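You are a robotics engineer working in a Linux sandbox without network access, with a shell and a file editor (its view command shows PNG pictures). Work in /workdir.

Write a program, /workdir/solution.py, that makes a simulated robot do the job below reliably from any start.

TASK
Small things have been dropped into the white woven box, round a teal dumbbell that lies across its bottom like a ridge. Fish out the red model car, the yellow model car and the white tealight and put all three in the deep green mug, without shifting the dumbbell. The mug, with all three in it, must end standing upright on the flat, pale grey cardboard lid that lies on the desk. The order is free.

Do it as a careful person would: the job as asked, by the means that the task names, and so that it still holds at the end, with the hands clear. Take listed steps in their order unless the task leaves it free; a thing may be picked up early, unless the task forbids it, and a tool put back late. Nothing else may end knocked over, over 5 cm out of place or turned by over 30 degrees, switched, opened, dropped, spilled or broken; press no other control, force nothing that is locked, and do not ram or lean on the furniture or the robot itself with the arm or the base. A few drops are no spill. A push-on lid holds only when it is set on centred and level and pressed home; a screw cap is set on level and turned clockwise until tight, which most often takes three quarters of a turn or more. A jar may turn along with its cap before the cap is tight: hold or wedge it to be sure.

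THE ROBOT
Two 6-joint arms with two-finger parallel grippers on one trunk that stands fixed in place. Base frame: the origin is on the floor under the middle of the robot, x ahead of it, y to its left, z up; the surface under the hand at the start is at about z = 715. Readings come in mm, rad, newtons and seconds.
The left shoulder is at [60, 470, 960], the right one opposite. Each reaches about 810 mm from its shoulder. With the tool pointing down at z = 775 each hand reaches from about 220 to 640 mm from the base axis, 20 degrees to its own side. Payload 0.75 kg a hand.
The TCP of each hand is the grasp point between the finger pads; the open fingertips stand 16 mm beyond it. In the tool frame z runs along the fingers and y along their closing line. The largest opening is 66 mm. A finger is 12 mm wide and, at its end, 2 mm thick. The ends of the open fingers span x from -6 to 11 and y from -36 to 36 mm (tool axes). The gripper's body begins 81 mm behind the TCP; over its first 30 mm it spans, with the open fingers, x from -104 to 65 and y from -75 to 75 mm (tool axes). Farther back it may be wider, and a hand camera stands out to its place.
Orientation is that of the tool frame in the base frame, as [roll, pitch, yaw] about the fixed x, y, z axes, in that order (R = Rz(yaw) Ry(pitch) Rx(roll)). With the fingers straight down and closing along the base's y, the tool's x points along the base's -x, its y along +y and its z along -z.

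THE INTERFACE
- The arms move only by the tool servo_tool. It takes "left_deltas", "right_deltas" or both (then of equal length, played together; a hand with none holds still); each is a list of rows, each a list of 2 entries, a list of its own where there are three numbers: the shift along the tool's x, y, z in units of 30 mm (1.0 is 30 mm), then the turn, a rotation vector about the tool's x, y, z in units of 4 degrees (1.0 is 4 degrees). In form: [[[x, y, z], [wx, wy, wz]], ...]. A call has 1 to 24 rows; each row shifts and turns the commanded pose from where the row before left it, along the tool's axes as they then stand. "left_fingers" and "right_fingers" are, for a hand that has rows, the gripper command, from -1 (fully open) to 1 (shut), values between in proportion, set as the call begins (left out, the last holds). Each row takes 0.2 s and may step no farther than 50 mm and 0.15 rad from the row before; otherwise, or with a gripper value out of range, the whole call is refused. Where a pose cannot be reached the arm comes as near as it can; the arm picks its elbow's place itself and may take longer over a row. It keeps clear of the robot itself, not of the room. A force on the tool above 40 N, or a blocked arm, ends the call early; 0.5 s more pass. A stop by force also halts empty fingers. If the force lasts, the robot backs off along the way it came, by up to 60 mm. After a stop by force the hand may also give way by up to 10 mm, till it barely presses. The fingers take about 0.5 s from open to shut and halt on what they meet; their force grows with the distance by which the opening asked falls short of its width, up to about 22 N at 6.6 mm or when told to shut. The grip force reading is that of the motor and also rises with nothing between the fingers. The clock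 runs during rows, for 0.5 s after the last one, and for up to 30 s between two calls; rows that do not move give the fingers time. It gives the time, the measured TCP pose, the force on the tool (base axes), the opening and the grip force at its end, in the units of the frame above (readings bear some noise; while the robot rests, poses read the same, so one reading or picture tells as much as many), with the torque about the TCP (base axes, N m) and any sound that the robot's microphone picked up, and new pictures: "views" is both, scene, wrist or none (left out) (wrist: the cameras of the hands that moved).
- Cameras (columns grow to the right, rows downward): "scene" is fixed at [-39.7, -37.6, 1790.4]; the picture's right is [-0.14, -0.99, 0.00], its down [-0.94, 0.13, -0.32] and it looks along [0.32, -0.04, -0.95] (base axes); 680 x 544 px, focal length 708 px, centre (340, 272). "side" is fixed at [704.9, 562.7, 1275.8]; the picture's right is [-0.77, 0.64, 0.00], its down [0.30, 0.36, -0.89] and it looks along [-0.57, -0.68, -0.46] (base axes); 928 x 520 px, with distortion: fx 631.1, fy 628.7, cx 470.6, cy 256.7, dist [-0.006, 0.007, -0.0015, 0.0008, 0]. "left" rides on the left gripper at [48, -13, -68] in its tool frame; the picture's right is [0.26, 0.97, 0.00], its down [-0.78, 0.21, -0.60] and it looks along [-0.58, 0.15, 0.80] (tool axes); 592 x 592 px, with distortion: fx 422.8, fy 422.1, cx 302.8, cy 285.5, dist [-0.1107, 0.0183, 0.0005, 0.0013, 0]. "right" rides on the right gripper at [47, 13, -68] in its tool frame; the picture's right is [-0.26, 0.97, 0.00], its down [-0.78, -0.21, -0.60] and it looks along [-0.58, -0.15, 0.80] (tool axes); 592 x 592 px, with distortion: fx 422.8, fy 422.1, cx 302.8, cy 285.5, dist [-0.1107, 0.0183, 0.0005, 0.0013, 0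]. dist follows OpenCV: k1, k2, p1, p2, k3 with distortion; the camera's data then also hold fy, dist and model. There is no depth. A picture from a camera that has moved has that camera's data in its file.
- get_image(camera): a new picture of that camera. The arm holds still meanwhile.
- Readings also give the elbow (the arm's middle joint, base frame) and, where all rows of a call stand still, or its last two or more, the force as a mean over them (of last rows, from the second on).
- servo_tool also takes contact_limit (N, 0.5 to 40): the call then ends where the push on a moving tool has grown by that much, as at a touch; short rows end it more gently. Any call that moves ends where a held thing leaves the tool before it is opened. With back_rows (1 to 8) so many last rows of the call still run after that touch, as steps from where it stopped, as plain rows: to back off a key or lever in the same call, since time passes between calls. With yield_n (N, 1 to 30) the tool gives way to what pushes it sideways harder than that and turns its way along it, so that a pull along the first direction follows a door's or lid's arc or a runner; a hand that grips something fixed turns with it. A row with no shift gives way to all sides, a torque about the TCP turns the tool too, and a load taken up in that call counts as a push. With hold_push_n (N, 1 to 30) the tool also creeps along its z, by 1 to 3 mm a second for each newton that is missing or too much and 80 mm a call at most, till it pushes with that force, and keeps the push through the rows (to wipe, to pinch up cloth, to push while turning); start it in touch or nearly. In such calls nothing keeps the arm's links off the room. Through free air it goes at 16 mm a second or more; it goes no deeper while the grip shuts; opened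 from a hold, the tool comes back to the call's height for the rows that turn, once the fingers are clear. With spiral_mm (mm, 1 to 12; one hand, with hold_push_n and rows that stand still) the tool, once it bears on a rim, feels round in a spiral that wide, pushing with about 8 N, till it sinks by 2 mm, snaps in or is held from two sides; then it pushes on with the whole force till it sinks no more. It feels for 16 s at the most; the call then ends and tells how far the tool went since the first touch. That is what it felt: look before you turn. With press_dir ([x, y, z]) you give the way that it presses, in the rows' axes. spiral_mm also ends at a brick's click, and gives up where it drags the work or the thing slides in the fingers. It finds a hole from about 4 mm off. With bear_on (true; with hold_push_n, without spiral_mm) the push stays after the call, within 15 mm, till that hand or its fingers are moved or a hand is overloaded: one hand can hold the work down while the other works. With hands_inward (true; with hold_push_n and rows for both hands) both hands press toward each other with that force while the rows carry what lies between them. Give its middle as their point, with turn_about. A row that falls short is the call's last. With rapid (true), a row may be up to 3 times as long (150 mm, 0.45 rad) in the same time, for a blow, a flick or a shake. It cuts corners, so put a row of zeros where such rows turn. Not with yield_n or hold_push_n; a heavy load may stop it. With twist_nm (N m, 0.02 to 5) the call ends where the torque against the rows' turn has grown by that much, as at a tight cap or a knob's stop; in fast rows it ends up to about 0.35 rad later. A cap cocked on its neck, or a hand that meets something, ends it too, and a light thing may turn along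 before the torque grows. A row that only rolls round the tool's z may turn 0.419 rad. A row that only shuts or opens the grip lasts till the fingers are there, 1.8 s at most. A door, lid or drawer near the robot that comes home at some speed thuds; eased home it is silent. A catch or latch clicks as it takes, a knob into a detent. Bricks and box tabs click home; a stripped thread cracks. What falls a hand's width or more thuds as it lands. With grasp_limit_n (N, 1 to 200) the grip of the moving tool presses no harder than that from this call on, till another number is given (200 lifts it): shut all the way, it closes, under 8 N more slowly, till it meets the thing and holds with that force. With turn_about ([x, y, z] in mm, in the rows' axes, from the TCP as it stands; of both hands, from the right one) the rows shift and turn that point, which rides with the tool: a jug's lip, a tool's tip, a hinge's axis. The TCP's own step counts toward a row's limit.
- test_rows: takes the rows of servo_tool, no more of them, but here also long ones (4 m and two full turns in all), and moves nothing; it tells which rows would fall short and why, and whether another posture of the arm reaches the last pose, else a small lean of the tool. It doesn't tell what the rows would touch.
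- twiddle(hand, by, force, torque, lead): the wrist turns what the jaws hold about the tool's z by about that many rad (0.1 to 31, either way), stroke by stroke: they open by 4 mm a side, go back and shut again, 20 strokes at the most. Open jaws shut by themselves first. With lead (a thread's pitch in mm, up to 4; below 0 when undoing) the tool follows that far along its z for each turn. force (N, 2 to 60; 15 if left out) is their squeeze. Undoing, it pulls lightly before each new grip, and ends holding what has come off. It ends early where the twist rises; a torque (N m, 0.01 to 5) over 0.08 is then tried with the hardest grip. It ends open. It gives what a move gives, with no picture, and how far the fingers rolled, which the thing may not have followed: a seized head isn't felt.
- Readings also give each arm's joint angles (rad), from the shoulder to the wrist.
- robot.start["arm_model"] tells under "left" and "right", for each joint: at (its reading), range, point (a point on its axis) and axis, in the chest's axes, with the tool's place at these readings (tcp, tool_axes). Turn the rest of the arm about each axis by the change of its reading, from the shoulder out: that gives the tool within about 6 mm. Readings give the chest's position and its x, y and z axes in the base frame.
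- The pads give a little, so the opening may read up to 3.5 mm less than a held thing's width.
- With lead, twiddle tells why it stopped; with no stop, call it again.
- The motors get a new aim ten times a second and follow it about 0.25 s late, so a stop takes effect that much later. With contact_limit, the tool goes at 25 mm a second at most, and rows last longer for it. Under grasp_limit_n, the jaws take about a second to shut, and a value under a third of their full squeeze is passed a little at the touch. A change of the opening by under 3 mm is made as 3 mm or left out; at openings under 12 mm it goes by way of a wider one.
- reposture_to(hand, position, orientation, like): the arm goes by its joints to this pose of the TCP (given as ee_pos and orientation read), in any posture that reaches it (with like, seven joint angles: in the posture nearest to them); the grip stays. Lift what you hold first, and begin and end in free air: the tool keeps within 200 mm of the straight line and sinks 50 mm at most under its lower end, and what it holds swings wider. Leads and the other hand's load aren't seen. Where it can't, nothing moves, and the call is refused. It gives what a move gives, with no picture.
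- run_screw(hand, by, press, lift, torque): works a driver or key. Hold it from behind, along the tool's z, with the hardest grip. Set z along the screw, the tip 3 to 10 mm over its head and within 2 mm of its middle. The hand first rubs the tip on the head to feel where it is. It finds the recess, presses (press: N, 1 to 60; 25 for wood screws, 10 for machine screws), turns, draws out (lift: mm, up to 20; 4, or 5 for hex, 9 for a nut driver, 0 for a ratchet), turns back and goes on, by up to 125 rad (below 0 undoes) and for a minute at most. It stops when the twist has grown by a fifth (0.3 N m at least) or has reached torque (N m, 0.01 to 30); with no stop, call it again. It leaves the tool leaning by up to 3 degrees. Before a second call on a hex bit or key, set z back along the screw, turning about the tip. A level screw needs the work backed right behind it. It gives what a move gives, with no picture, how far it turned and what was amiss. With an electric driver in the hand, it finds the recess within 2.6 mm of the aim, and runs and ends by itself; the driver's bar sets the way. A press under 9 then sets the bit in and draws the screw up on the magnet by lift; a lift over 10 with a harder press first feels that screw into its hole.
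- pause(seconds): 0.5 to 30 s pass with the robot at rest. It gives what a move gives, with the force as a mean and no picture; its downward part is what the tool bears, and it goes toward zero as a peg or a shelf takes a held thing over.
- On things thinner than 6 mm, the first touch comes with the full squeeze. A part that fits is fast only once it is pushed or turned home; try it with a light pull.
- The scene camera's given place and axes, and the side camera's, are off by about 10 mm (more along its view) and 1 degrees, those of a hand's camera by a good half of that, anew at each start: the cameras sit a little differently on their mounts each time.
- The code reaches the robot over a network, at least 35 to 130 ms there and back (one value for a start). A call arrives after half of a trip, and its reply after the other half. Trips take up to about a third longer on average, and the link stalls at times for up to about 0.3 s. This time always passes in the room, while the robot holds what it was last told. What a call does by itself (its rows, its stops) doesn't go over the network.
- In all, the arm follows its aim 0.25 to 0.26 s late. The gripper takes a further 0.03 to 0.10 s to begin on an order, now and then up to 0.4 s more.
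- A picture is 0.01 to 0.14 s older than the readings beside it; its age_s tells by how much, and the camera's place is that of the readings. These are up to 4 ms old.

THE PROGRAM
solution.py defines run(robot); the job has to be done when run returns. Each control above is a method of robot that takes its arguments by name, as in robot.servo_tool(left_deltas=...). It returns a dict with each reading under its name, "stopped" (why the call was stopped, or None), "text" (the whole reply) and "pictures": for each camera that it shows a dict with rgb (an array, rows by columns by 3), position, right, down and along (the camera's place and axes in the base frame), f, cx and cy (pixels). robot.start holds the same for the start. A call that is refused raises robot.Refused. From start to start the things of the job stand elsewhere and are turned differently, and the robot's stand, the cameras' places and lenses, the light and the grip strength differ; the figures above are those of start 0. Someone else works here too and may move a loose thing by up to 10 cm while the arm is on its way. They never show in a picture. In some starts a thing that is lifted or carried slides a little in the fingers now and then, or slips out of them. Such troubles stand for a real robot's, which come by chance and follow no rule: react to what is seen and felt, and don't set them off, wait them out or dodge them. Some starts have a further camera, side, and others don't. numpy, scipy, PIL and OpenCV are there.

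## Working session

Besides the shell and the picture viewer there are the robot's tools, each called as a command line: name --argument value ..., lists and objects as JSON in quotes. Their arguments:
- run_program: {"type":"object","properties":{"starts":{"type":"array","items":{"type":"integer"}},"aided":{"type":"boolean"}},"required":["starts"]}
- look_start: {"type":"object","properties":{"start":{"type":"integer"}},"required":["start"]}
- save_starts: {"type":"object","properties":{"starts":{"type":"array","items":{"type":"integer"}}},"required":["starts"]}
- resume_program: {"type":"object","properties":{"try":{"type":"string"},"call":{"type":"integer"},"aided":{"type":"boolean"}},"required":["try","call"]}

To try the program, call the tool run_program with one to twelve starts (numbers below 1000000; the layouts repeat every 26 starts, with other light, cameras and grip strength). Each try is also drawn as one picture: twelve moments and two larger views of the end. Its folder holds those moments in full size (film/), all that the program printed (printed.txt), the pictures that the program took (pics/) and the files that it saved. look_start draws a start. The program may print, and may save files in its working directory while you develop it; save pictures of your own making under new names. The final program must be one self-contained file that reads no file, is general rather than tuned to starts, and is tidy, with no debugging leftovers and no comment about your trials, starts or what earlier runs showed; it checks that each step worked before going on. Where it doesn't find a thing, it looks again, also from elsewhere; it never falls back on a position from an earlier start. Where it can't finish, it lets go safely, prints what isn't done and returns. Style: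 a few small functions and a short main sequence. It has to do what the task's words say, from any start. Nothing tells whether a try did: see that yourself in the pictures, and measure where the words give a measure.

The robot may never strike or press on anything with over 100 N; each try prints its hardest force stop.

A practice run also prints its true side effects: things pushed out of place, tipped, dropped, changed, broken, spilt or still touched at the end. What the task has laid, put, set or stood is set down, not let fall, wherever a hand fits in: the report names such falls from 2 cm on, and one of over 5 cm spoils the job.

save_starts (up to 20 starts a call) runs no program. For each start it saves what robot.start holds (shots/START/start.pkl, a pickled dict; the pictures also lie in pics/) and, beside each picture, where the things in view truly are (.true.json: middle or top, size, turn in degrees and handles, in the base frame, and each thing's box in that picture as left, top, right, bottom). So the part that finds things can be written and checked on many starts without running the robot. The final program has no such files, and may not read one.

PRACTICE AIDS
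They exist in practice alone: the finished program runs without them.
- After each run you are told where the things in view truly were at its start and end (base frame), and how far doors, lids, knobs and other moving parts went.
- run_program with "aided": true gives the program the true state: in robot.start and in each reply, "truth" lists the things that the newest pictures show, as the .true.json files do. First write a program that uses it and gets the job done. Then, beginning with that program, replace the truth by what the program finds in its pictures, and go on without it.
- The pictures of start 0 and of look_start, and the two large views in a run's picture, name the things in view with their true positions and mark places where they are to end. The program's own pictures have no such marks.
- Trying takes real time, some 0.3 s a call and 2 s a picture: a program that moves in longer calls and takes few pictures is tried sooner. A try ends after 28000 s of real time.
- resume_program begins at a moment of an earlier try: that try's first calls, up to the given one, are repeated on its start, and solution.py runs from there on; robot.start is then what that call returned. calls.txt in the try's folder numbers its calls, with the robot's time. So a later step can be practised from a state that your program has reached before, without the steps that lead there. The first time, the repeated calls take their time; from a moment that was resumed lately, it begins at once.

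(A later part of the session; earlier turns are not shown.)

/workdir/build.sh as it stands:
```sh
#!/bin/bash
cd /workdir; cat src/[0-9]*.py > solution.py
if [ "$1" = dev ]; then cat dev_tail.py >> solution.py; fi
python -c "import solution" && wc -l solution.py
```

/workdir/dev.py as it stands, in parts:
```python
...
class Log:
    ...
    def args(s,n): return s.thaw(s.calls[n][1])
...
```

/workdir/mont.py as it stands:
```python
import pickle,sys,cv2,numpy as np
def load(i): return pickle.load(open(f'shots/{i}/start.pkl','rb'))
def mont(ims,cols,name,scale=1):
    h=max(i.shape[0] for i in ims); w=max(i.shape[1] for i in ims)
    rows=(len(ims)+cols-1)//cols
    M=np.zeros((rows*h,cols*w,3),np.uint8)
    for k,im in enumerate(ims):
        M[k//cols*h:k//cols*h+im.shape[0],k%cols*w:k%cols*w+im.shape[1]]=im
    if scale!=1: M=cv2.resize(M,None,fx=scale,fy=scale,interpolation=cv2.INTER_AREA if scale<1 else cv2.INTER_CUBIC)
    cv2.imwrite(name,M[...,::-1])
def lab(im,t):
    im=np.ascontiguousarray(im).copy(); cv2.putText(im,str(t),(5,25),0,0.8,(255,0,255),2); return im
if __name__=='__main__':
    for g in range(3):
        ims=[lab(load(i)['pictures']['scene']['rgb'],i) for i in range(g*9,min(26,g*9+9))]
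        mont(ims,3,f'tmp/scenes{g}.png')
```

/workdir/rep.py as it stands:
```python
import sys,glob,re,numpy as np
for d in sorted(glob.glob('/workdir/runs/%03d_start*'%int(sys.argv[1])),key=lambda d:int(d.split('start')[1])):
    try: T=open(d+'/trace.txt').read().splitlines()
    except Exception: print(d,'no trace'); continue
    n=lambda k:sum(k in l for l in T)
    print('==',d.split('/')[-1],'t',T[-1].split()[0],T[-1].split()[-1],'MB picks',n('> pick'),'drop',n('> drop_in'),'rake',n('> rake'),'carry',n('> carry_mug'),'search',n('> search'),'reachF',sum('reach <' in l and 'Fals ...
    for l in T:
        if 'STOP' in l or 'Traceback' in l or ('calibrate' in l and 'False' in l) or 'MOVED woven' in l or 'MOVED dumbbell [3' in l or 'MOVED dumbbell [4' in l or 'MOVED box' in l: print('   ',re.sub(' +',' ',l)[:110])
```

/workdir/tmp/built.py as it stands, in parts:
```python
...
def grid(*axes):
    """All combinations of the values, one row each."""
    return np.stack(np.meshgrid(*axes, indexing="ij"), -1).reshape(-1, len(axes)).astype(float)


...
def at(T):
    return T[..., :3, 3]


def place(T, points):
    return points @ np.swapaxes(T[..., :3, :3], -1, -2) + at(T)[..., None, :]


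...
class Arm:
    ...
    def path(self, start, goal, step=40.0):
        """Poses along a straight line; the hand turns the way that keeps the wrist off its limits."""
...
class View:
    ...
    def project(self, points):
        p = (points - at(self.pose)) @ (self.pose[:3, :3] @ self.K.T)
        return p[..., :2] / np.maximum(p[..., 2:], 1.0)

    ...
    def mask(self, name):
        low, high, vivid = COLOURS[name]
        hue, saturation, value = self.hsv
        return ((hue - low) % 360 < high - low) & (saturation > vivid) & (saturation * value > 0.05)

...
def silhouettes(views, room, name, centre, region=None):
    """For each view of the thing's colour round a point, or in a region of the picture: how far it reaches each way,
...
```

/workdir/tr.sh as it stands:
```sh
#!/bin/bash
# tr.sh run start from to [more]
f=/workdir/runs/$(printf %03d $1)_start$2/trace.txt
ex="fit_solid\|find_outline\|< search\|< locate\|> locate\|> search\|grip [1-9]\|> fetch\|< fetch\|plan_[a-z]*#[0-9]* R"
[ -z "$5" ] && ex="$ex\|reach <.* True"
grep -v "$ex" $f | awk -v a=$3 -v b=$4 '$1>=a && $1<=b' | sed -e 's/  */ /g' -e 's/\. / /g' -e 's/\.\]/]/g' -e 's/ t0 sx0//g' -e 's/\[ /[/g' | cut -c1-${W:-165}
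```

```bash
cd /workdir && ./build.sh dev && cat tmp/sabotage.py >> solution.py; python rep.py 15; grep -n "SABOT" runs/015_start74/trace.txt
```

```text
1365 solution.py
== 015_start53 t 84 285 MB picks 0 drop 0 rake 0 carry 0 search 0 reachF 0 recheckNone 0 seen) > 1 and least < 0.8):
                              ~~~~~~~~~~~~~~~~~~~~~~~~~~~~~~~~~~~~~~~~~~^~~~~~~~~~~~~~~~~~~~~~~~~~~~~~~~~
TypeError: can't multiply sequence by non-int of type 'numpy.bool'
     84 Traceback (most recent call last):
== 015_start57 t 81 291 MB picks 0 drop 0 rake 0 carry 0 search 0 reachF 0 recheckNone 0 seen) > 1 and least < 0.8):
                              ~~~~~~~~~~~~~~~~~~~~~~~~~~~~~~~~~~~~~~~~~~^~~~~~~~~~~~~~~~~~~~~~~~~~~~~~~~~
TypeError: can't multiply sequence by non-int of type 'numpy.bool'
     81 Traceback (most recent call last):
== 015_start59 t 82 287 MB picks 0 drop 0 rake 0 carry 0 search 0 reachF 0 recheckNone 0 seen) > 1 and least < 0.8):
                              ~~~~~~~~~~~~~~~~~~~~~~~~~~~~~~~~~~~~~~~~~~^~~~~~~~~~~~~~~~~~~~~~~~~~~~~~~~~
TypeError: can't multiply sequence by non-int of type 'numpy.bool'
     82 Traceback (most recent call last):
== 015_start67 t 83 287 MB picks 0 drop 0 rake 0 carry 0 search 0 reachF 0 recheckNone 0 seen) > 1 and least < 0.8):
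                              ~~~~~~~~~~~~~~~~~~~~~~~~~~~~~~~~~~~~~~~~~~^~~~~~~~~~~~~~~~~~~~~~~~~~~~~~~~~
TypeError: can't multiply sequence by non-int of type 'numpy.bool'
     83 Traceback (most recent call last):
== 015_start69 t 86 287 MB picks 0 drop 0 rake 0 carry 0 search 0 reachF 0 recheckNone 0 seen) > 1 and least < 0.8):
                              ~~~~~~~~~~~~~~~~~~~~~~~~~~~~~~~~~~~~~~~~~~^~~~~~~~~~~~~~~~~~~~~~~~~~~~~~~~~
TypeError: can't multiply sequence by non-int of type 'numpy.bool'
     86 Traceback (most recent call last):
== 015_start74 t 548 311 MB picks 3 drop 3 rake 5 carry 1 search 9 reachF 0 recheckNone 0 
21:   81  SABOTAGE tealight 75.0 -56.0 17.154109517551912
47:  140  SABOTAGE red car -62.0 -104.0 1.8437741447156548
72:  185  SABOTAGE yellow car 75 68.0 2.03051726343955
94:  233  SABOTAGE done
```

run_program --starts '[53,57,59,67,69]' --aided true

```text
start 53: the program ran to its end; ended at 1021 s after 500 calls; force stops 0; side effects: none; picture: runs/016_start53/film.png
truly, at the start (base frame, mm): model car middle [330.0, 230.0, 738.0], turned -90.0 degrees; mug middle [300.0, -102.0, 762.0], turned 122.0 degrees; model car middle [290.0, 70.0, 738.0], turned -90.0 degrees; tealight middle [370.0, 70.0, 731.0], turned -90.0 degrees; box lid middle [274.0, -300.0, 721.0], turned 174.0 degrees; dumbbell middle [330.0, 150.0, 756.0], turned 0.0 degrees; woven box middle [330.0, 150.0, 782.0], turned -90.0 degrees; model car rear wheels middle [290.0, 89.0, 729.0], turned to -0.0 degrees (shut 0.0, open 360.0); model car front wheels middle [330.0, 211.0, 729.0], turned to -0.0 degrees (shut 0.0, open 360.0); model car front wheels middle [290.0, 51.0, 729.0], turned to -0.0 degrees (shut 0.0, open 360.0);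 model car rear wheels middle [330.0, 249.0, 729.0], turned to -0.0 degrees (shut 0.0, open 360.0); massage ball middle [560.0, 140.0, 752.0], turned -90.0 degrees; timer dial middle [524.0, -16.0, 759.0], turned to 0.0 degrees (shut 0.0, open 270.0); massage ball middle [560.0, 220.0, 752.0], turned -90.0 degrees; ball tray middle [560.0, 180.0, 730.0], turned -90.0 degrees; start key middle [507.0, -95.0, 751.0], slid to -0.0 (shut 0.0, open 2.0)
truly, at the end (base frame, mm): model car middle [274.0, -292.0, 774.0], turned 108.0 degrees; mug middle [270.0, -284.0, 775.0], turned 123.0 degrees; model car middle [284.0, -301.0, 802.0], turned -114.0 degrees; tealight middle [270.0, -290.0, 743.0], turned -132.0 degrees; box lid middle [274.0, -300.0, 721.0], turned 174.0 degrees; dumbbell middle [330.0, 150.0, 756.0], turned 0.0 degrees; model car rear wheels middle [298.0, -291.0, 815.0], turned to 8.2 degrees (shut 0.0, open 360.0); model car front wheels middle [287.0, -315.0, 788.0], turned to 399.8 degrees (shut 0.0, open 360.0); model car front wheels middle [272.0, -286.0, 794.0], turned to -4.0 degrees (shut 0.0, open 360.0); model car rear wheels middle [280.0, -311.0, 766.0], turned to -69.7 degrees (shut 0.0, open 360.0); left pedal middle [620.0, -638.0, 896.0], turned to -0.0 degrees (shut 0.0, open 360.0); woven box middle [330.0, 150.0, 782.0], turned -90.0 degrees; dumbbell middle [590.0, 350.0, 741.0], turned 5.0 degrees; face cloth middle [611.0, -371.0, 718.0], its own corners [[456.0, -213.0, 718.0], [453.0, -515.0, 718.0], [757.0, -523.0, 718.0], [759.0, -221.0, 718.0]], 100% lying open; massage ball middle [560.0, 220.0, 752.0], turned -90.0 degrees
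truly, parts that move: model car rear wheels turns from 0 (shut) to 360 (open) degrees: -0 at the start, -0 to -0 on the way, 0 at the end; model car front wheels turns from 0 (shut) to 360 (open) degrees: -0 at the start, -0 to -0 on the way, 0 at the end; model car front wheels turns from 0 (shut) to 360 (open) degrees: -0 at the start, -0 to -0 on the way, 0 at the end; model car rear wheels turns from 0 (shut) to 360 (open) degrees: -0 at the start, -0 to -0 on the way, 0 at the end; timer dial turns from 0 (shut) to 270 (open) degrees: 0 at the start, 0 to 0 on the way, 0 at the end; start key slides from 0 (shut) to 2 (open) mm: -0 at the start, -0 to -0 on the way, -0 at the end; model car rear wheels turns from 0 (shut) to 360 (open) degrees: -0 at the start, -0 to 84 on the way, 84 at the end; model car front wheels turns from 0 (shut) to 360 (open) degrees: -0 at the start, -0 to 399.9 on the way, 399.9 at the end

start 57: the program ran to its end; ended at 763 s after 433 calls; force stops 0; side effects: none; picture: runs/016_start57/film.png
truly, at the start (base frame, mm): model car middle [430.0, 280.0, 738.0], turned -90.0 degrees; mug middle [377.0, -32.0, 762.0], turned -62.0 degrees; model car middle [390.0, 120.0, 738.0], turned -90.0 degrees; tealight middle [470.0, 120.0, 731.0], turned -90.0 degrees; box lid middle [412.0, -284.0, 721.0], turned 154.0 degrees; dumbbell middle [430.0, 200.0, 756.0], turned 0.0 degrees; woven box middle [430.0, 200.0, 782.0], turned -90.0 degrees; model car rear wheels middle [390.0, 139.0, 729.0], turned to -0.0 degrees (shut 0.0, open 360.0); model car front wheels middle [430.0, 261.0, 729.0], turned to -0.0 degrees (shut 0.0, open 360.0); model car front wheels middle [390.0, 101.0, 729.0], turned to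 -0.0 degrees (shut 0.0, open 360.0); model car rear wheels middle [430.0, 299.0, 729.0], turned to -0.0 degrees (shut 0.0, open 360.0); start key middle [607.0, -45.0, 751.0], slid to -0.0 (shut 0.0, open 2.0); timer dial middle [625.0, 34.0, 759.0], turned to 0.0 degrees (shut 0.0, open 270.0); stretch timer middle [620.0, 0.0, 733.0], turned -90.0 degrees; massage ball middle [660.0, 190.0, 752.0], turned -90.0 degrees; massage ball middle [660.0, 270.0, 752.0], turned -90.0 degrees
truly, at the end (base frame, mm): model car middle [407.0, -284.0, 793.0], turned 13.0 degrees; mug middle [419.0, -299.0, 775.0], turned -63.0 degrees; model car middle [411.0, -277.0, 764.0], turned 173.0 degrees; tealight middle [411.0, -300.0, 754.0], turned -12.0 degrees; box lid middle [412.0, -284.0, 721.0], turned 154.0 degrees; dumbbell middle [430.0, 199.0, 756.0], turned 0.0 degrees; model car rear wheels middle [395.0, -287.0, 776.0], turned to -161.0 degrees (shut 0.0, open 360.0); model car front wheels middle [427.0, -279.0, 795.0], turned to 7.4 degrees (shut 0.0, open 360.0); model car rear wheels middle [428.0, -288.0, 771.0], turned to 353.2 degrees (shut 0.0, open 360.0); model car front wheels middle [395.0, -284.0, 753.0], turned to 332.3 degrees (shut 0.0, open 360.0); woven box middle [430.0, 200.0, 782.0], turned -90.0 degrees
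truly, parts that move: model car rear wheels turns from 0 (shut) to 360 (open) degrees: -0 at the start, -0 to -0 on the way, 0 at the end; model car front wheels turns from 0 (shut) to 360 (open) degrees: -0 at the start, -0.1 to 0.1 on the way, 0.1 at the end; model car front wheels turns from 0 (shut) to 360 (open) degrees: -0 at the start, -0 to -0 on the way, 0 at the end; model car rear wheels turns from 0 (shut) to 360 (open) degrees: -0 at the start, -106.9 to 0.1 on the way, -106.9 at the end; start key slides from 0 (shut) to 2 (open) mm: -0 at the start, -0 to -0 on the way, -0 at the end; timer dial turns from 0 (shut) to 270 (open) degrees: 0 at the start, 0 to 0 on the way, 0 at the end; model car front wheels turns from 0 (shut) to 360 (open) degrees: -0 at the start, -395.7 to 332.4 on the way, 12.4 at the end; left pedal turns from 0 (shut) to 360 (open) degrees: -0 at the start, -0 to -0 on the way, -0 at the end

start 59: the program ran to its end; ended at 808 s after 432 calls; force stops 1, the hardest at 40 N; side effects: none; picture: runs/016_start59/film.png
truly, at the start (base frame, mm): model car middle [380.0, 180.0, 738.0], turned -90.0 degrees; mug middle [396.0, -146.0, 762.0], turned 39.0 degrees; model car middle [340.0, 20.0, 738.0], turned -90.0 degrees; tealight middle [420.0, 20.0, 731.0], turned -90.0 degrees; box lid middle [358.0, -377.0, 721.0], turned -145.0 degrees; dumbbell middle [380.0, 100.0, 756.0], turned 0.0 degrees; woven box middle [380.0, 100.0, 782.0], turned -90.0 degrees; model car rear wheels middle [340.0, 39.0, 729.0], turned to -0.0 degrees (shut 0.0, open 360.0); start key middle [557.0, -145.0, 751.0], slid to -0.0 (shut 0.0, open 2.0); model car front wheels middle [340.0, 1.0, 729.0], turned to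 -0.0 degrees (shut 0.0, open 360.0); model car front wheels middle [380.0, 161.0, 729.0], turned to -0.0 degrees (shut 0.0, open 360.0); hourglass middle [685.0, -205.0, 777.0], turned -90.0 degrees; model car rear wheels middle [380.0, 199.0, 729.0], turned to -0.0 degrees (shut 0.0, open 360.0); stretch timer middle [570.0, -100.0, 733.0], turned -90.0 degrees; timer dial middle [575.0, -65.0, 759.0], turned to 0.0 degrees (shut 0.0, open 270.0); face cloth middle [661.0, -421.0, 718.0], its own corners [[506.0, -263.0, 718.0], [503.0, -565.0, 718.0], [807.0, -573.0, 718.0], [809.0, -271.0, 718.0]], 100% lying open
truly, at the end (base frame, mm): model car middle [364.0, -375.0, 789.0], turned -64.0 degrees; mug middle [380.0, -366.0, 775.0], turned 34.0 degrees; model car middle [365.0, -375.0, 765.0], turned 111.0 degrees; tealight middle [366.0, -378.0, 743.0], turned -80.0 degrees; box lid middle [360.0, -376.0, 721.0], turned -145.0 degrees; dumbbell middle [380.0, 100.0, 756.0], turned 0.0 degrees; model car front wheels middle [373.0, -394.0, 783.0], turned to -52.0 degrees (shut 0.0, open 360.0); model car rear wheels middle [357.0, -360.0, 777.0], turned to -121.8 degrees (shut 0.0, open 360.0); model car rear wheels middle [372.0, -394.0, 757.0], turned to 167.5 degrees (shut 0.0, open 360.0); model car front wheels middle [358.0, -359.0, 754.0], turned to 461.4 degrees (shut 0.0, open 360.0); left pedal middle [670.0, -688.0, 896.0], turned to -0.0 degrees (shut 0.0, open 360.0); dumbbell middle [630.0, 400.0, 741.0], turned -6.0 degrees
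truly, parts that move: model car rear wheels turns from 0 (shut) to 360 (open) degrees: -0 at the start, -0 to -0 on the way, 0 at the end; start key slides from 0 (shut) to 2 (open) mm: -0 at the start, -0 to -0 on the way, -0 at the end; model car front wheels turns from 0 (shut) to 360 (open) degrees: -0 at the start, -0 to -0 on the way, 0 at the end; model car front wheels turns from 0 (shut) to 360 (open) degrees: -0 at the start, -0 to -0 on the way, 0 at the end; model car rear wheels turns from 0 (shut) to 360 (open) degrees: -0 at the start, -0 to -0 on the way, 0 at the end; timer dial turns from 0 (shut) to 270 (open) degrees: 0 at the start, 0 to 0 on the way, 0 at the end; model car rear wheels turns from 0 (shut) to 360 (open) degrees: -0 at the start, -152 to 297 on the way, -121.7 at the end; model car front wheels turns from 0 (shut) to 360 (open) degrees: -0 at the start, -151.9 to 18.2 on the way, -51.8 at the end

start 67: the program ran to its end; ended at 559 s after 323 calls; force stops 0; side effects: none; picture: runs/016_start67/film.png
truly, at the start (base frame, mm): model car middle [380.0, 330.0, 738.0], turned -90.0 degrees; mug middle [317.0, -1.0, 762.0], turned 27.0 degrees; model car middle [340.0, 170.0, 738.0], turned -90.0 degrees; tealight middle [420.0, 170.0, 731.0], turned -90.0 degrees; box lid middle [333.0, -296.0, 721.0], turned -143.0 degrees; dumbbell middle [380.0, 250.0, 756.0], turned 0.0 degrees; start key middle [557.0, 5.0, 751.0], slid to -0.0 (shut 0.0, open 2.0); woven box middle [380.0, 250.0, 782.0], turned -90.0 degrees; model car front wheels middle [340.0, 151.0, 729.0], turned to -0.0 degrees (shut 0.0, open 360.0); timer dial middle [575.0, 85.0, 759.0], turned to 0.0 degrees (shut 0.0, open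 270.0); stretch timer middle [570.0, 50.0, 733.0], turned -90.0 degrees; model car rear wheels middle [340.0, 189.0, 729.0], turned to -0.0 degrees (shut 0.0, open 360.0); model car front wheels middle [380.0, 311.0, 729.0], turned to -0.0 degrees (shut 0.0, open 360.0); model car rear wheels middle [380.0, 349.0, 729.0], turned to -0.0 degrees (shut 0.0, open 360.0); hourglass middle [685.0, -55.0, 777.0], turned -90.0 degrees; massage ball middle [610.0, 240.0, 752.0], turned -90.0 degrees
truly, at the end (base frame, mm): model car middle [335.0, -294.0, 805.0], turned -149.0 degrees; mug middle [351.0, -287.0, 775.0], turned 24.0 degrees; model car middle [336.0, -295.0, 780.0], turned -154.0 degrees; tealight middle [322.0, -294.0, 754.0], turned -166.0 degrees; box lid middle [333.0, -296.0, 721.0], turned -143.0 degrees; dumbbell middle [380.0, 250.0, 756.0], turned 0.0 degrees; model car front wheels middle [318.0, -304.0, 799.0], turned to 160.3 degrees (shut 0.0, open 360.0); model car front wheels middle [317.0, -303.0, 778.0], turned to 293.3 degrees (shut 0.0, open 360.0); model car rear wheels middle [350.0, -284.0, 793.0], turned to 121.5 degrees (shut 0.0, open 360.0); model car rear wheels middle [350.0, -287.0, 766.0], turned to 234.4 degrees (shut 0.0, open 360.0); woven box middle [380.0, 250.0, 782.0], turned -90.0 degrees; left pedal middle [670.0, -538.0, 896.0], turned to -0.0 degrees (shut 0.0, open 360.0); massage ball middle [610.0, 320.0, 752.0], turned -90.0 degrees; dumbbell middle [640.0, 450.0, 741.0], turned 5.0 degrees
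truly, parts that move: start key slides from 0 (shut) to 2 (open) mm: -0 at the start, -0 to -0 on the way, -0 at the end; model car front wheels turns from 0 (shut) to 360 (open) degrees: -0 at the start, -0 to -0 on the way, 0 at the end; timer dial turns from 0 (shut) to 270 (open) degrees: 0 at the start, 0 to 0 on the way, 0 at the end; model car rear wheels turns from 0 (shut) to 360 (open) degrees: -0 at the start, -0 to -0 on the way, 0 at the end; model car front wheels turns from 0 (shut) to 360 (open) degrees: -0 at the start, -0 to 2.3 on the way, 2.3 at the end; model car rear wheels turns from 0 (shut) to 360 (open) degrees: -0 at the start, -0 to 2.3 on the way, 2.3 at the end; left pedal turns from 0 (shut) to 360 (open) degrees: -0 at the start, -0 to -0 on the way, -0 at the end; model car rear wheels turns from 0 (shut) to 360 (open) degrees: -0 at the start, -7.3 to 235 on the way, 159.2 at the end

start 69: the program ran to its end; ended at 1516 s after 743 calls; force stops 0; side effects: none; picture: runs/016_start69/film.png
truly, at the start (base frame, mm): model car middle [330.0, 180.0, 738.0], turned -90.0 degrees; mug middle [331.0, -155.0, 762.0], turned 0.0 degrees; model car middle [290.0, 20.0, 738.0], turned -90.0 degrees; tealight middle [370.0, 20.0, 731.0], turned -90.0 degrees; box lid middle [317.0, -377.0, 721.0], turned 141.0 degrees; dumbbell middle [330.0, 100.0, 756.0], turned 0.0 degrees; woven box middle [330.0, 100.0, 782.0], turned -90.0 degrees; model car rear wheels middle [290.0, 39.0, 729.0], turned to -0.0 degrees (shut 0.0, open 360.0); model car front wheels middle [290.0, 1.0, 729.0], turned to -0.0 degrees (shut 0.0, open 360.0); model car front wheels middle [330.0, 161.0, 729.0], turned to -0.0 degrees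 (shut 0.0, open 360.0); timer dial middle [524.0, -66.0, 759.0], turned to 0.0 degrees (shut 0.0, open 270.0); model car rear wheels middle [330.0, 199.0, 729.0], turned to -0.0 degrees (shut 0.0, open 360.0); massage ball middle [560.0, 90.0, 752.0], turned -90.0 degrees; stretch timer middle [520.0, -100.0, 733.0], turned -90.0 degrees; start key middle [507.0, -145.0, 751.0], slid to -0.0 (shut 0.0, open 2.0); massage ball middle [560.0, 170.0, 752.0], turned -90.0 degrees
truly, at the end (base frame, mm): model car middle [312.0, -149.0, 752.0], turned -42.0 degrees; mug middle [331.0, -155.0, 762.0], turned 0.0 degrees; model car middle [245.0, 33.0, 738.0], turned -90.0 degrees; tealight middle [320.0, -166.0, 738.0], turned -108.0 degrees; box lid middle [317.0, -377.0, 721.0], turned 141.0 degrees; dumbbell middle [334.0, 92.0, 756.0], turned 0.0 degrees; dumbbell middle [580.0, 400.0, 741.0], turned -6.0 degrees; model car front wheels middle [326.0, -165.0, 754.0], turned to -255.5 degrees (shut 0.0, open 360.0); left pedal middle [620.0, -688.0, 896.0], turned to -0.0 degrees (shut 0.0, open 360.0); dumbbell middle [590.0, 300.0, 741.0], turned 5.0 degrees; face cloth middle [611.0, -421.0, 718.0], its own corners [[456.0, -263.0, 718.0], [453.0, -565.0, 718.0], [757.0, -573.0, 718.0], [759.0, -271.0, 718.0]], 100% lying open; model car rear wheels middle [302.0, -144.0, 734.0], turned to -640.1 degrees (shut 0.0, open 360.0); woven box middle [334.0, 92.0, 782.0], turned -90.0 degrees
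truly, parts that move: model car rear wheels turns from 0 (shut) to 360 (open) degrees: -0 at the start, -0 to -0 on the way, 0 at the end; model car front wheels turns from 0 (shut) to 360 (open) degrees: -0 at the start, -0 to -0 on the way, 0 at the end; model car front wheels turns from 0 (shut) to 360 (open) degrees: -0 at the start, -0 to -0 on the way, 0 at the end; timer dial turns from 0 (shut) to 270 (open) degrees: 0 at the start, 0 to 0 on the way, 0 at the end; model car rear wheels turns from 0 (shut) to 360 (open) degrees: -0 at the start, -0 to -0 on the way, 0 at the end; start key slides from 0 (shut) to 2 (open) mm: -0 at the start, -0 to -0 on the way, -0 at the end; model car rear wheels turns from 0 (shut) to 360 (open) degrees: -0 at the start, -640.1 to -0 on the way, -640.1 at the end; left pedal turns from 0 (shut) to 360 (open) degrees: -0 at the start, -0 to -0 on the way, -0 at the end
Stopped: the red car could not be fetched. Not done: the red car into the mug, the mug onto the lid.
```

```bash
cd /workdir && python rep.py 16; python tmp/rakes.py 16; grep -h SABOT runs/016_start69/trace.txt
```

```text
== 016_start53 t 1021 313 MB picks 3 drop 3 rake 16 carry 1 search 20 reachF 0 recheckNone 9 
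== 016_start57 t 763 314 MB picks 5 drop 3 rake 7 carry 1 search 13 reachF 2 recheckNone 0 
     404 !! STOP stopped in row 6 (left hand): the held thing left the tool; the commanded pose is now the measure
     619 !! STOP stopped in row 3 (left hand): the held thing left the tool; the commanded pose is now the measure
== 016_start59 t 808 312 MB picks 5 drop 3 rake 7 carry 1 search 13 reachF 1 recheckNone 1 
     447 !! STOP stopped in row 1 (left hand): the held thing left the tool; the commanded pose is now the measure
     786 !! STOP stopped in row 5 (right hand): the force on the tool passed its limit at 40 N (the readings are f
== 016_start67 t 559 317 MB picks 3 drop 3 rake 5 carry 1 search 9 reachF 0 recheckNone 0 
== 016_start69 t 1516 318 MB picks 2 drop 2 rake 15 carry 0 search 15 reachF 0 recheckNone 10 Stopped: the red car could not be fetched. Not done: the red car into the mug, the mug onto the lid.
     138 ** MOVED dumbbell [330. 100. 756.] [334. 92. 756.] yaw 0.0 tilt 0
     138 ** MOVED woven box [330. 100. 782.] [334. 92. 782.] yaw -90.0 tilt 0
53 84 tea rel [ 32.6 -86.6] recheck None ['0.10)']
53 141 tea rel [ 37.7 -81.1] way [ 19.7 -37.1] got [ 22. -37.] tilt 0 | down in tool [  7.1 -43.7] way in tool [ 3.3 90. ] 
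53 191 red rel [-42.3 -81.1] way [-53.2  -3.8] got [-48.  -9.] tilt 0 | down in tool [ 39.2 -34.3] way in tool [-89.8   6. ] 
53 244 yel rel [-2.3 78.9] way [-88.7  25.5] got [-60.  27.] tilt 0 | down in tool [39.4 35.2] way in tool [-89.3  -7.2] 
53 286 yel rel [-62.3 105.9] way [-13.6  -1.8] got [-8. -3.] tilt 0 | down in tool [ 47.2 -38.5] way in tool [ 7.9 91.4] 
53 339 tea rel [  59.7 -118.1] way [-55.  40.] got [-45.  31.] tilt 0 | down in tool [ 12.3 -38.4] way in tool [-26.3 -90.2] 
53 444 red rel [-89.4 -82.8] recheck None ['0.38)']
53 490 red rel [-89.1 -83.9] recheck None ['0.38)']
53 526 red rel [-89.9 -83.5] recheck None ['0.38)']
53 561 red rel [-88.9 -84.6] recheck None ['0.38)']
53 600 red rel [-88.7 -83.3] recheck None ['0.38)']
53 637 yel rel [-70.3 102.9] way [ 65. -25.] got [ 64. -26.] tilt 0 | down in tool [39.8 41.4] way in tool [86.4 13.2] 
53 732 red rel [-88.8 -83.4] recheck None ['0.40)']
53 778 red rel [-89.3 -83.7] recheck None ['0.40)']
53 814 red rel [-89.3 -84. ] recheck None ['0.38)']
53 851 red rel [-90.3 -90.1] way [65. 10.] got [60. 19.] tilt 0 | down in tool [ 37.9 -39.7] way in tool [ 87.6 -13.8] 
57 80 tea rel [ 39.8 -79.5] way [45.8 -6.9] got [ 42. -10.] tilt 0 | down in tool [34.3 29.8] way in tool [-91.2 -12.2] 
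57 151 red rel [-40.2 -79.5] way [-35.4  12. ] got [36. 27.] tilt 0 | down in tool [  9.1 -38.2] way in tool [-74.8  58.4] 
57 218 red rel [ -4.2 -52.5] way [-58.5 -51.1] got [-53. -51.] tilt 0 | down in tool [ 26.1 -29.6] way in tool [-85.6  36.9] 
57 275 yel rel [-0.2 80.5] way [8.6 4.1] got [10.  3.] tilt 0 | down in tool [-18.4 -25.8] way in tool [-30.3  93.3] 
57 323 tea rel [ 81.8 -89.5] way [-60.  10.] got [-49.   6.] tilt 0 | down in tool [37.  26.9] way in tool [90.6 10.6] 
57 418 tea rel [-15.2 -98.5] way [35. 20.] got [30. 17.] tilt 0 | down in tool [30.9 -0.5] way in tool [48.7 86. ] 
57 468 tea rel [ 14.8 -81.5] way [5. 0.] got [ 1. -2.] tilt 0 | down in tool [29.  16.9] way in tool [-69.4  71.5] 
59 84 tea rel [ 40.7 -77.1] way [22.4 22. ] got [20. 13.] tilt 0 | down in tool [-28.2  32.8] way in tool [-68.3 -72.9] 
59 161 red rel [-39.3 -77.1] way [-23.5 -22.6] got [-23. -21.] tilt 0 | down in tool [38.7 29.4] way in tool [-72.8 -48.5] 
59 209 yel rel [ 0.7 82.9] way [-88.7  25.3] got [-85.  20.] tilt 0 | down in tool [43.5 33.5] way in tool [-88.7  -0.1] 
59 261 tea rel [ 60.7 -64.1] way [-50. -10.] got [-41. -18.] tilt 0 | down in tool [40.3 24.1] way in tool [ 89.5 -30.6] 
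59 366 red rel [-63.3 -98.1] way [65. 25.] got [61. 31.] tilt 0 | down in tool [ 29.9 -29.2] way in tool [94.  -7.2] 
59 512 red rel [  79.7 -105.1] way [-60.  30.] got [-57.  26.] tilt 0 | down in tool [ 10.7 -46.2] way in tool [-33.9 -84.9] 
59 619 yel rel [-84.3 102.9] way [ 65. -20.] got [ 66. -19.] tilt 0 | down in tool [43.  43.1] way in tool [83.3 14.9] 
67 83 tea rel [ 40.6 -76.9] way [-43.7  21.9] got [-36.  13.] tilt 0 | down in tool [27.1 17.4] way in tool [ 96.  -11.6] 
67 152 red rel [-39.4 -76.9] way [-23.1  -6.8] got [-16. -12.] tilt 0 | down in tool [32.3 24.3] way in tool [-52.8 -75.6] 
67 202 red rel [-55.4 -88.9] way [ -7.2 -15. ] got [ -8. -12.] tilt 0 | down in tool [36.6 30.4] way in tool [-88.4 -18.3] 
67 243 yel rel [ 0.6 83.1] way [88.6  2.8] got [84.  8.] tilt 0 | down in tool [ 30.9 -31.4] way in tool [-94.4   1.2] 
67 385 yel rel [84.6 91.1] way [-65. -10.] got [-55. -19.] tilt 0 | down in tool [ 14.  -43.5] way in tool [ 40.9 -79.3] 
69 86 tea rel [ 46.6 -80.9] way [ 35.  -36.3] got [ 11. -12.] tilt 0 | down in tool [  8.5 -41.5] way in tool [17.3 90.1] 
69 157 tea rel [ 57.6 -92.9] way [ 36.3 -21.9] got [ 9. -8.] tilt 0 | down in tool [ 43.6 -35.9] way in tool [-58.6  58.2] 
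69 212 red rel [-29.4 -88.9] way [-55.4  22.8] got [-48.  21.] tilt 0 | down in tool [41.8 41.8] way in tool [ 18.1 -90.8] 
69 417 yel rel [10.6 71.1] way [-6.8  6.6] got [-1.  8.] tilt 0 | down in tool [-23.6 -14.2] way in tool [ 94.3 -27. ] 
69 461 yel rel [ 9.6 79.1] way [-64.3  25.7] got [-44.  20.] tilt 0 | down in tool [32.5 33.4] way in tool [-92.7  -7. ] 
69 556 red rel [-87.6 -66. ] recheck None ['0.40)']
69 634 red rel [-86.8 -66.2] recheck None ['0.38)']
69 700 red rel [-86.9 -66.9] recheck None ['0.38)']
69 779 red rel [-88.  -65.7] recheck None ['0.40)']
69 846 red rel [-88.1 -66.4] recheck None ['0.38)']
69 993 red rel [-87. -66.] recheck None ['0.40)']
69 1074 red rel [-87.8 -66.8] recheck None ['0.38)']
69 1173 red rel [-87.5 -67.1] recheck None ['0.40)']
69 1338 red rel [-86.6 -65.6] recheck None ['0.40)']
69 1411 red rel [-88.5 -66.6] recheck None ['0.40)']
   86  SABOTAGE tealight 75.0 -116.0 11.648102133916293
  157  SABOTAGE tealight 87.0 -116.0 22.942033613718827
  212  SABOTAGE red car -90.0 -68.0 4.344557071600834
  417  SABOTAGE yellow car -8 85.0 0.10746344896500556
  461  SABOTAGE yellow car -62 104.0 2.8962006861592946
  507  SABOTAGE done
```

View /workdir/runs/016_start67/film.png

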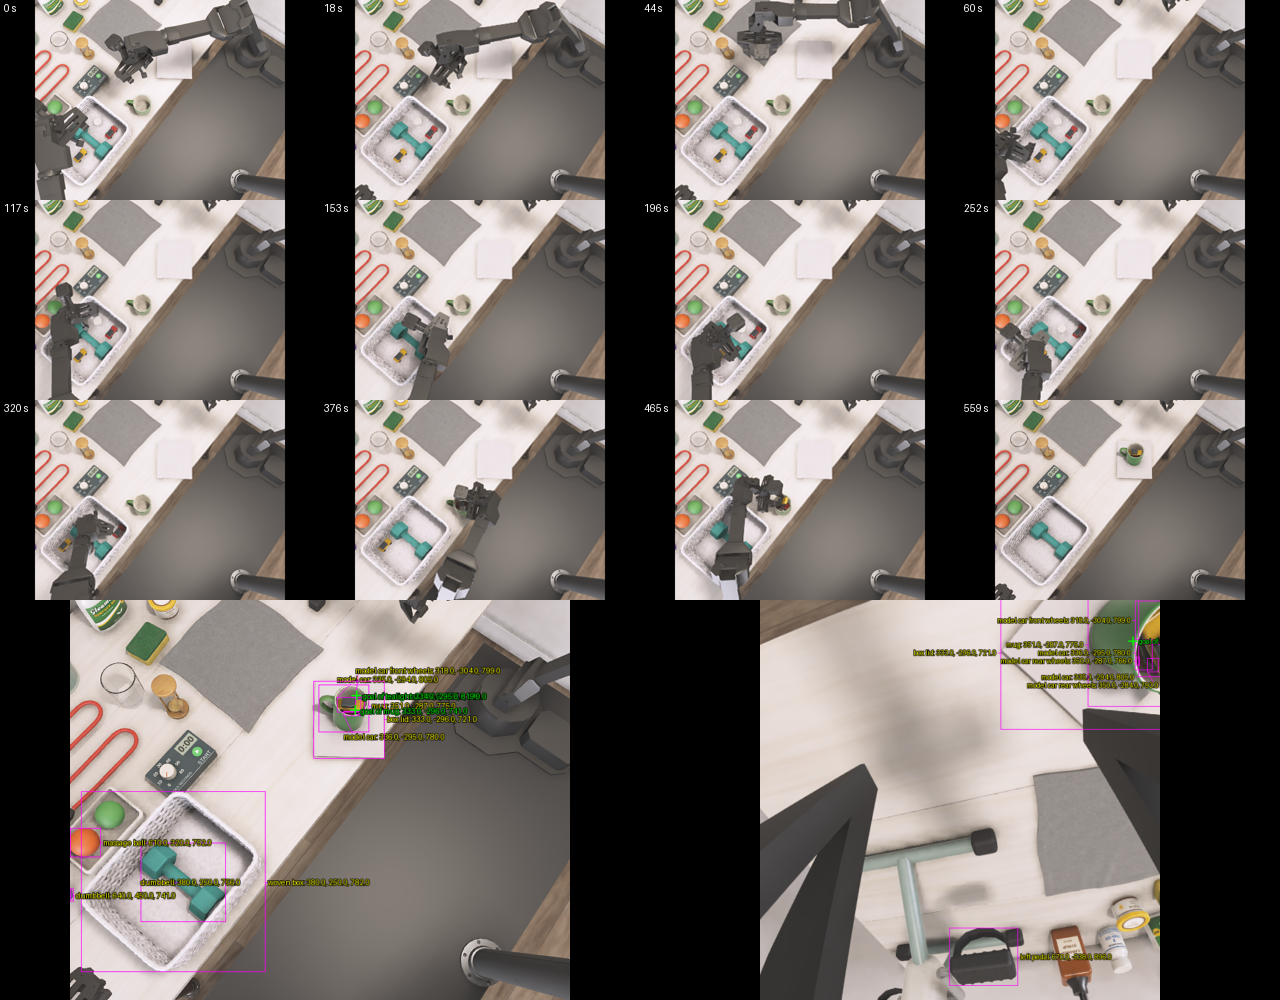

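```bash
cd /workdir && cat > tmp/t35.py <<'E'
import sys,re; sys.path.insert(0,'/workdir')
from dev import *
ims=[]
for r,s in ((16,53),(16,69)):
    L=Log(r,s); T=open(f'/workdir/runs/{r:03d}_start{s}/trace.txt').read()
    ns=[int(x) for x in re.findall(r'recheck#(\d+) \S+ red car',T)]
    for n in ns[1:3]+ns[-1:]:
        v,room,name=L.args(n); pose=room[name]
        seen=silhouettes([v],room,name,at(pose)); print(n,seen[0][2].astype(int))
        im=v.rgb.copy(); e=cv2.Canny(v.mask(name).astype(np.uint8)*255,50,100)>0; im[e]=(0,0,255)
        p=v.project(place(pose,grid((-30,30),(-13.5,13.5),(-4.5,4.5))))
        cv2.polylines(im,[cv2.convexHull(p.astype(np.int32))],True,(0,255,0),1)
        ims.append(im[:400])
mont(ims,3,'/workdir/tmp/o.png',0.7)
E
python tmp/t35.py; ./tr.sh 16 69 80 160 all; ./tr.sh 16 59 770 810 all
```

```text
 86 calibrate#0 (L R) (v1 v2 v3 v4..) -> (arr2059 True) 13s 
 86 find_box#1 <[323.1 99.7 754.1] y1 t1 sx1> arr2059 -> <[323.4 100.9 715 ] y0> 0s 
 86 find_tealight#2 (v12 v13 v14 v15..) tealight [323.4 100.9 715 ] 175 -> <[363.8 21.4 729.8] y0> 6s TRUE [370 20 731] y-90 t0
 86 find_car#3 (v12 v13 v14 v15..) red car [323.4 100.9 715 ] 175 -> <[284.3 17.9 730.1] y90 t2 sx1> 1s TRUE [330 180 738] y-90 t0 ; [290 20 738] y-90 t0
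 86 find_car#4 (v12 v13 v14 v15..) yellow car [323.4 100.9 715 ] 175 -> <[321.9 179.3 730 ] y91 t1 sx1> 1s TRUE [330 180 738] y-90 t0 ; [290 20 738] y-90 t0
 86 find_mug#5 (v1 v3 v5 v7..) mug [400 -100 0] 330 -> <[309.8 -153.6 808.6] y0> 6s TRUE [312 -155 810] y0 t0
 86 < survey -> None 30s 
 86 plan_rake#6 L tealight -> (<[350.4 26.1 754.7] y-145 l-10,23> [35 -36.3 -0 ] 11.65) 1s 
 86 plan_rake#7 L tealight -> (<[349.8 25.2 754.7] y-145 l-10,24> [35 -36.3 -0 ] 11.83) 3s 
 86 SABOTAGE tealight 75.0 -116.0 11.648102133916293
 86 > rake L tealight <[350.4 26.1 754.7] y-145 l-10,23> [35 -36.3 -0 ]
 121 grip 0 -> 0.0 at [353.7 24.2 915.4] lag [-0.9 -2.6 -6.2]
 122 reach <[350.4 26.1 910 ] y-145 l-10,23> True err [0.3 0.3 -0.4] lag [-3.2 0.3 -10.3] n 1 w 0.0
 124 reach <[350.4 26.1 809.7] y-145 l-10,23> True err [-1.7 -0.8 -0.9] lag [1.2 3.9 -8.9] n 2 w 0.0
 124 recheck#8 v23 tealight -> <[363.9 20.9 728.8] y0> 0s TRUE [370 20 731] y-90 t0
 126 reach <[350.5 25.7 781.7] y-145 l-10,23> True err [0.7 0.6 -0.5] lag [0.2 3.6 -8.4] n 1 w 0.0
 129 reach <[350.5 25.7 760.7] y-145 l-10,23> True err [0.3 0.1 -1.1] lag [3.9 -5.6 14.7] n 3 w 0.0
 133 pressed [1.5 -3.5 -2.7] [-5.5, 7.7, 11.2]
 138 ** MOVED model car [330 180 738] [334 173 738] yaw -90.0 tilt 0
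 138 ** MOVED model car [290 20 738] [294 13 738] yaw -90.0 tilt 0
 138 ** MOVED tealight [370 20 731] [382 3 741] yaw -98.0 tilt 41
 138 ** MOVED dumbbell [330 100 756] [334 92 756] yaw 0.0 tilt 0
 138 ** MOVED woven box [330 100 782] [334 92 782] yaw -90.0 tilt 0
 138 pressed [33.8 -40.9 -13.2] [-13.5, 20.7, 8.9]
 140 ** MOVED tealight [382 3 741] [381 8 731] yaw -91.0 tilt 0
 141 reach <[384.4 -15.2 910 ] y-145 l-11,24> True err [-0.2 -0.6 -0.7] lag [-0.7 1.9 25.9] n 2 w 0.0
 144 < rake -> None 1s TRUE [381 8 731] y-91 t0
 157 find_tealight#9 (v24 v25 v26 v27) tealight [398.9 -15.3 728.8] 170 -> <[374.5 7.1 729.8] y0> 1s TRUE [381 8 731] y-91 t0
 157 find_car#10 (v24 v25 v26 v27) red car [284.3 17.9 730.1] 100 -> <[287.6 10.3 730.2] y91 t2 sx2> 0s TRUE [334 173 738] y-90 t0 ; [294 12 738] y-90 t0
 157 plan_rake#11 L tealight -> (<[369 12.9 756.3] y-75 l-28,20> [36.3 -21.9 -0 ] 22.94) 1s 
 157 plan_rake#12 L tealight -> (<[366.3 11.1 756.3] y-76 l-28,20> [36.3 -21.9 -0 ] 20.04) 1s 
 157 SABOTAGE tealight 87.0 -116.0 22.942033613718827
 157 > rake L tealight <[369 12.9 756.3] y-75 l-28,20> [36.3 -21.9 -0 ]
 770 reach <[341.6 -168.1 804.6] y102 l-0,0> True err [0.1 0.5 0.1] lag [-4.2 -2.7 -7.1] n 2 w 28.1
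 773 grip 0 -> 5.0 at [341.2 -168.6 795.6] lag [-3.8 -2.3 -6.1]
 774 reach <[341.2 -168.6 824.1] y102 l0,0> True err [-1 0.1 -2.5] lag [3.6 4.7 14 ] n 1 w 6.5
 776 reach <[334.8 -223.2 824.1] y102 l0,0> True err [-0.4 -0.8 -1.3] lag [1.5 1.3 11.1] n 1 w 4.8
 778 reach <[328.5 -277.7 824.1] y102 l0,0> True err [-0.8 1 0.9] lag [2.3 0.1 8.9] n 1 w 4.8
 779 reach <[322.1 -332.2 824.1] y102 l0,0> True err [0.5 1 2.3] lag [1.8 -1.2 5.7] n 1 w 4.8
 781 reach <[315.8 -386.8 824.1] y102 l0,0> True err [-0.2 0.5 0.8] lag [1.6 -1.7 4.3] n 1 w 4.8
 784 reach <[315.6 -386.2 814.1] y102 l0,0> True err [3.6 0.8 5.3] lag [-0.2 1.4 -10.5] n 4 w 5.0
 786 !! STOP stopped in row 5 (right hand): the force on the tool passed its limit at 40 N (the readings are from after the stop); th call 419
 789 reach <[321.9 -383.7 910 ] y102 l-2,-0> True err [-1.5 -0.4 -2.3] lag [3.6 1.2 9.1] n 1 w 27.9
 790 < carry_mug -> None 1s TRUE [364.2 -376.6 823 ] y34 t0
 796 find_lid#89 (v97 v98) lid [354 -380.7 729.1] 170 -> <[355.7 -379.8 729.2] y34> 1s TRUE [360 -376 721] y-145 t0
 801 find_mug#90 (v99 v100) mug [353.9 -380.2 809.6] 170 -> <[360.1 -380.8 823.5] y36> 1s TRUE [364.2 -376.6 823 ] y34 t0
 801 < stand_on_lid -> None 7s 
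 808 peak MB 312Traceback (most recent call last):
  File "/workdir/tmp/t35.py", line 14, in <module>
    mont(ims,3,'/workdir/tmp/o.png',0.7)
    ~~~~^^^^^^^^^^^^^^^^^^^^^^^^^^^^^^^^
  File "/workdir/mont.py", line 4, in mont
    h=max(i.shape[0] for i in ims); w=max(i.shape[1] for i in ims)
ValueError: max() iterable argument is empty
```

View /workdir/tmp/o.png

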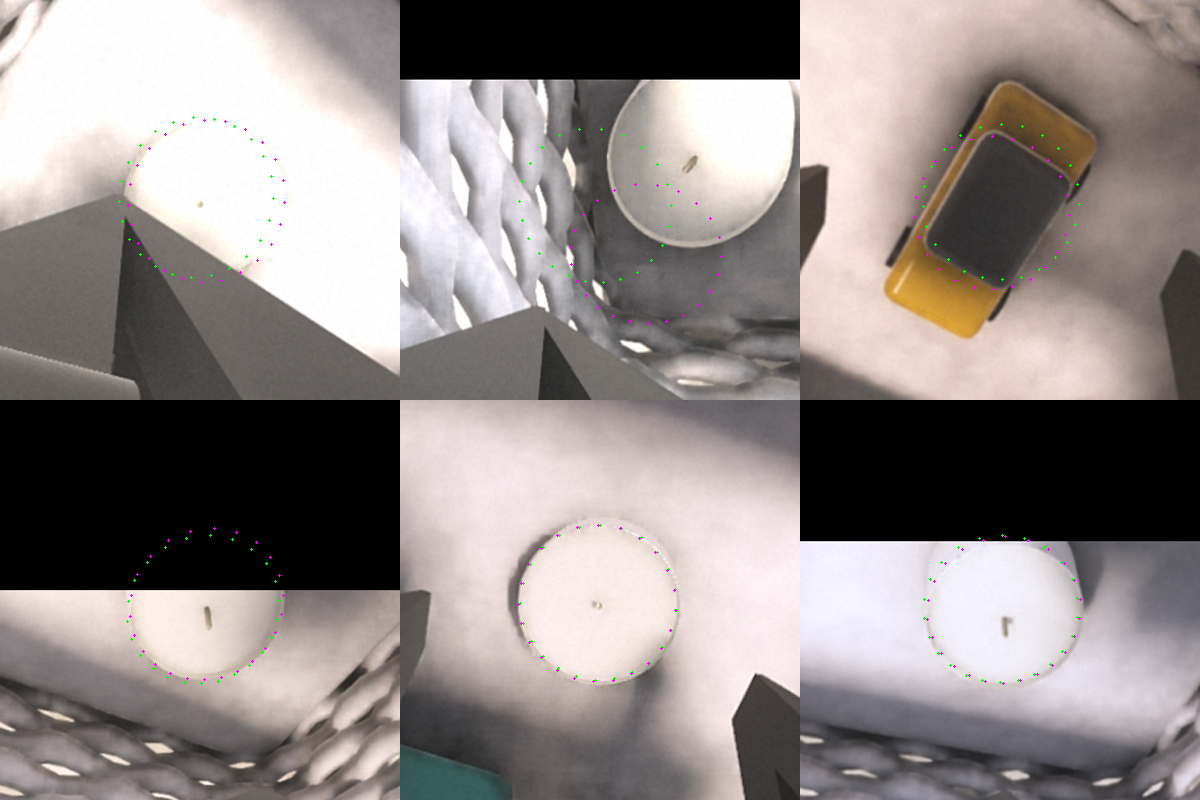

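```bash
cd /workdir && grep -m2 "recheck.*red" runs/016_start69/trace.txt | cut -c1-120; sed -i 's/recheck#(\\d+) \\S+ red car/recheck#(\\d+) +\\S+ +red car/' tmp/t35.py; python tmp/t35.py; for f in runs/01[56]_start*/trace.txt; do grep -h "pressed\|> rake" $f | sed -e 's/  */ /g' -e 's/\[ /[/' | awk '/rake/{printf "%s%s ", n++?"| ":"", $5} /pressed/{gsub(/\]/,"",$5); printf "%s ", $5} END{print ""}'; done | sed -e 's/red | //g' -e 's/tealight/T/g' -e 's/yellow/Y/g'
```

```text
  224    recheck#18 v33  red car -> <[289.4  11.  732.2] y88 t2 sx2> 0s TRUE [334. 172. 738.] y-90 t0 ; [294.  12. 738.]
  580    recheck#52 v94  red car -> None 0s TRUE [289. 200. 738.] y-90 t0 ; [245.  33. 738.] y-90 t0
49 [0 0 1 1 1 1 1 1 1 1 1 1 1 1 0 0 0 0 0 0 0 0 0 0]
55 [0 0 1 1 1 1 1 1 1 1 1 1 1 1 0 0 0 0 0 0 0 0 0 0]
117 [1 1 1 1 1 1 1 1 1 1 1 1 1 1 1 1 1 1 1 1 1 1 1 1]
52 [0 0 1 1 1 1 1 1 1 1 1 1 1 0 0 0 0 0 0 0 0 0 0 0]
60 [0 0 1 1 1 1 1 1 1 1 1 1 1 1 0 0 0 0 0 0 0 0 0 0]
145 [0 0 1 1 1 1 1 1 1 1 1 1 1 0 0 0 0 0 0 0 0 0 0 0]





T -18.3 | red -0.8 -1. | Y -0.9 -1.3 | T -1. -1.5 | Y -0.4 -0.8 
T | T -2. -2.3 | red -0.4 -1. | Y -17.7 | Y -1.4 -1.6 | T -1.9 -2.4 | Y -0.6 -1.2 | red 0.9 1.1 
T -2. -2.3 | red -23.2 | red -0.5 -0.7 | Y -1.2 -1. | T -2.3 -2.4 | T -1.5 -1.8 | T -1.8 -1.6 
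T -2.5 -3. | red -1. -0.8 | Y 0.4 0.8 | T -1.9 -2.3 | red -1.2 -1.5 | red -0.8 -0.6 | Y -1.5 -1.8 
T 0.2 -0. | red -1.4 -1.7 | red -2.2 -2.2 | Y -1.5 -1.3 | Y -1.9 -2.1 
T -2.7 -13.2 | T -2.3 -9.6 | red -2.4 -2.3 | Y -0.3 -0.5 | Y -0.9 -1.1 | red 
```

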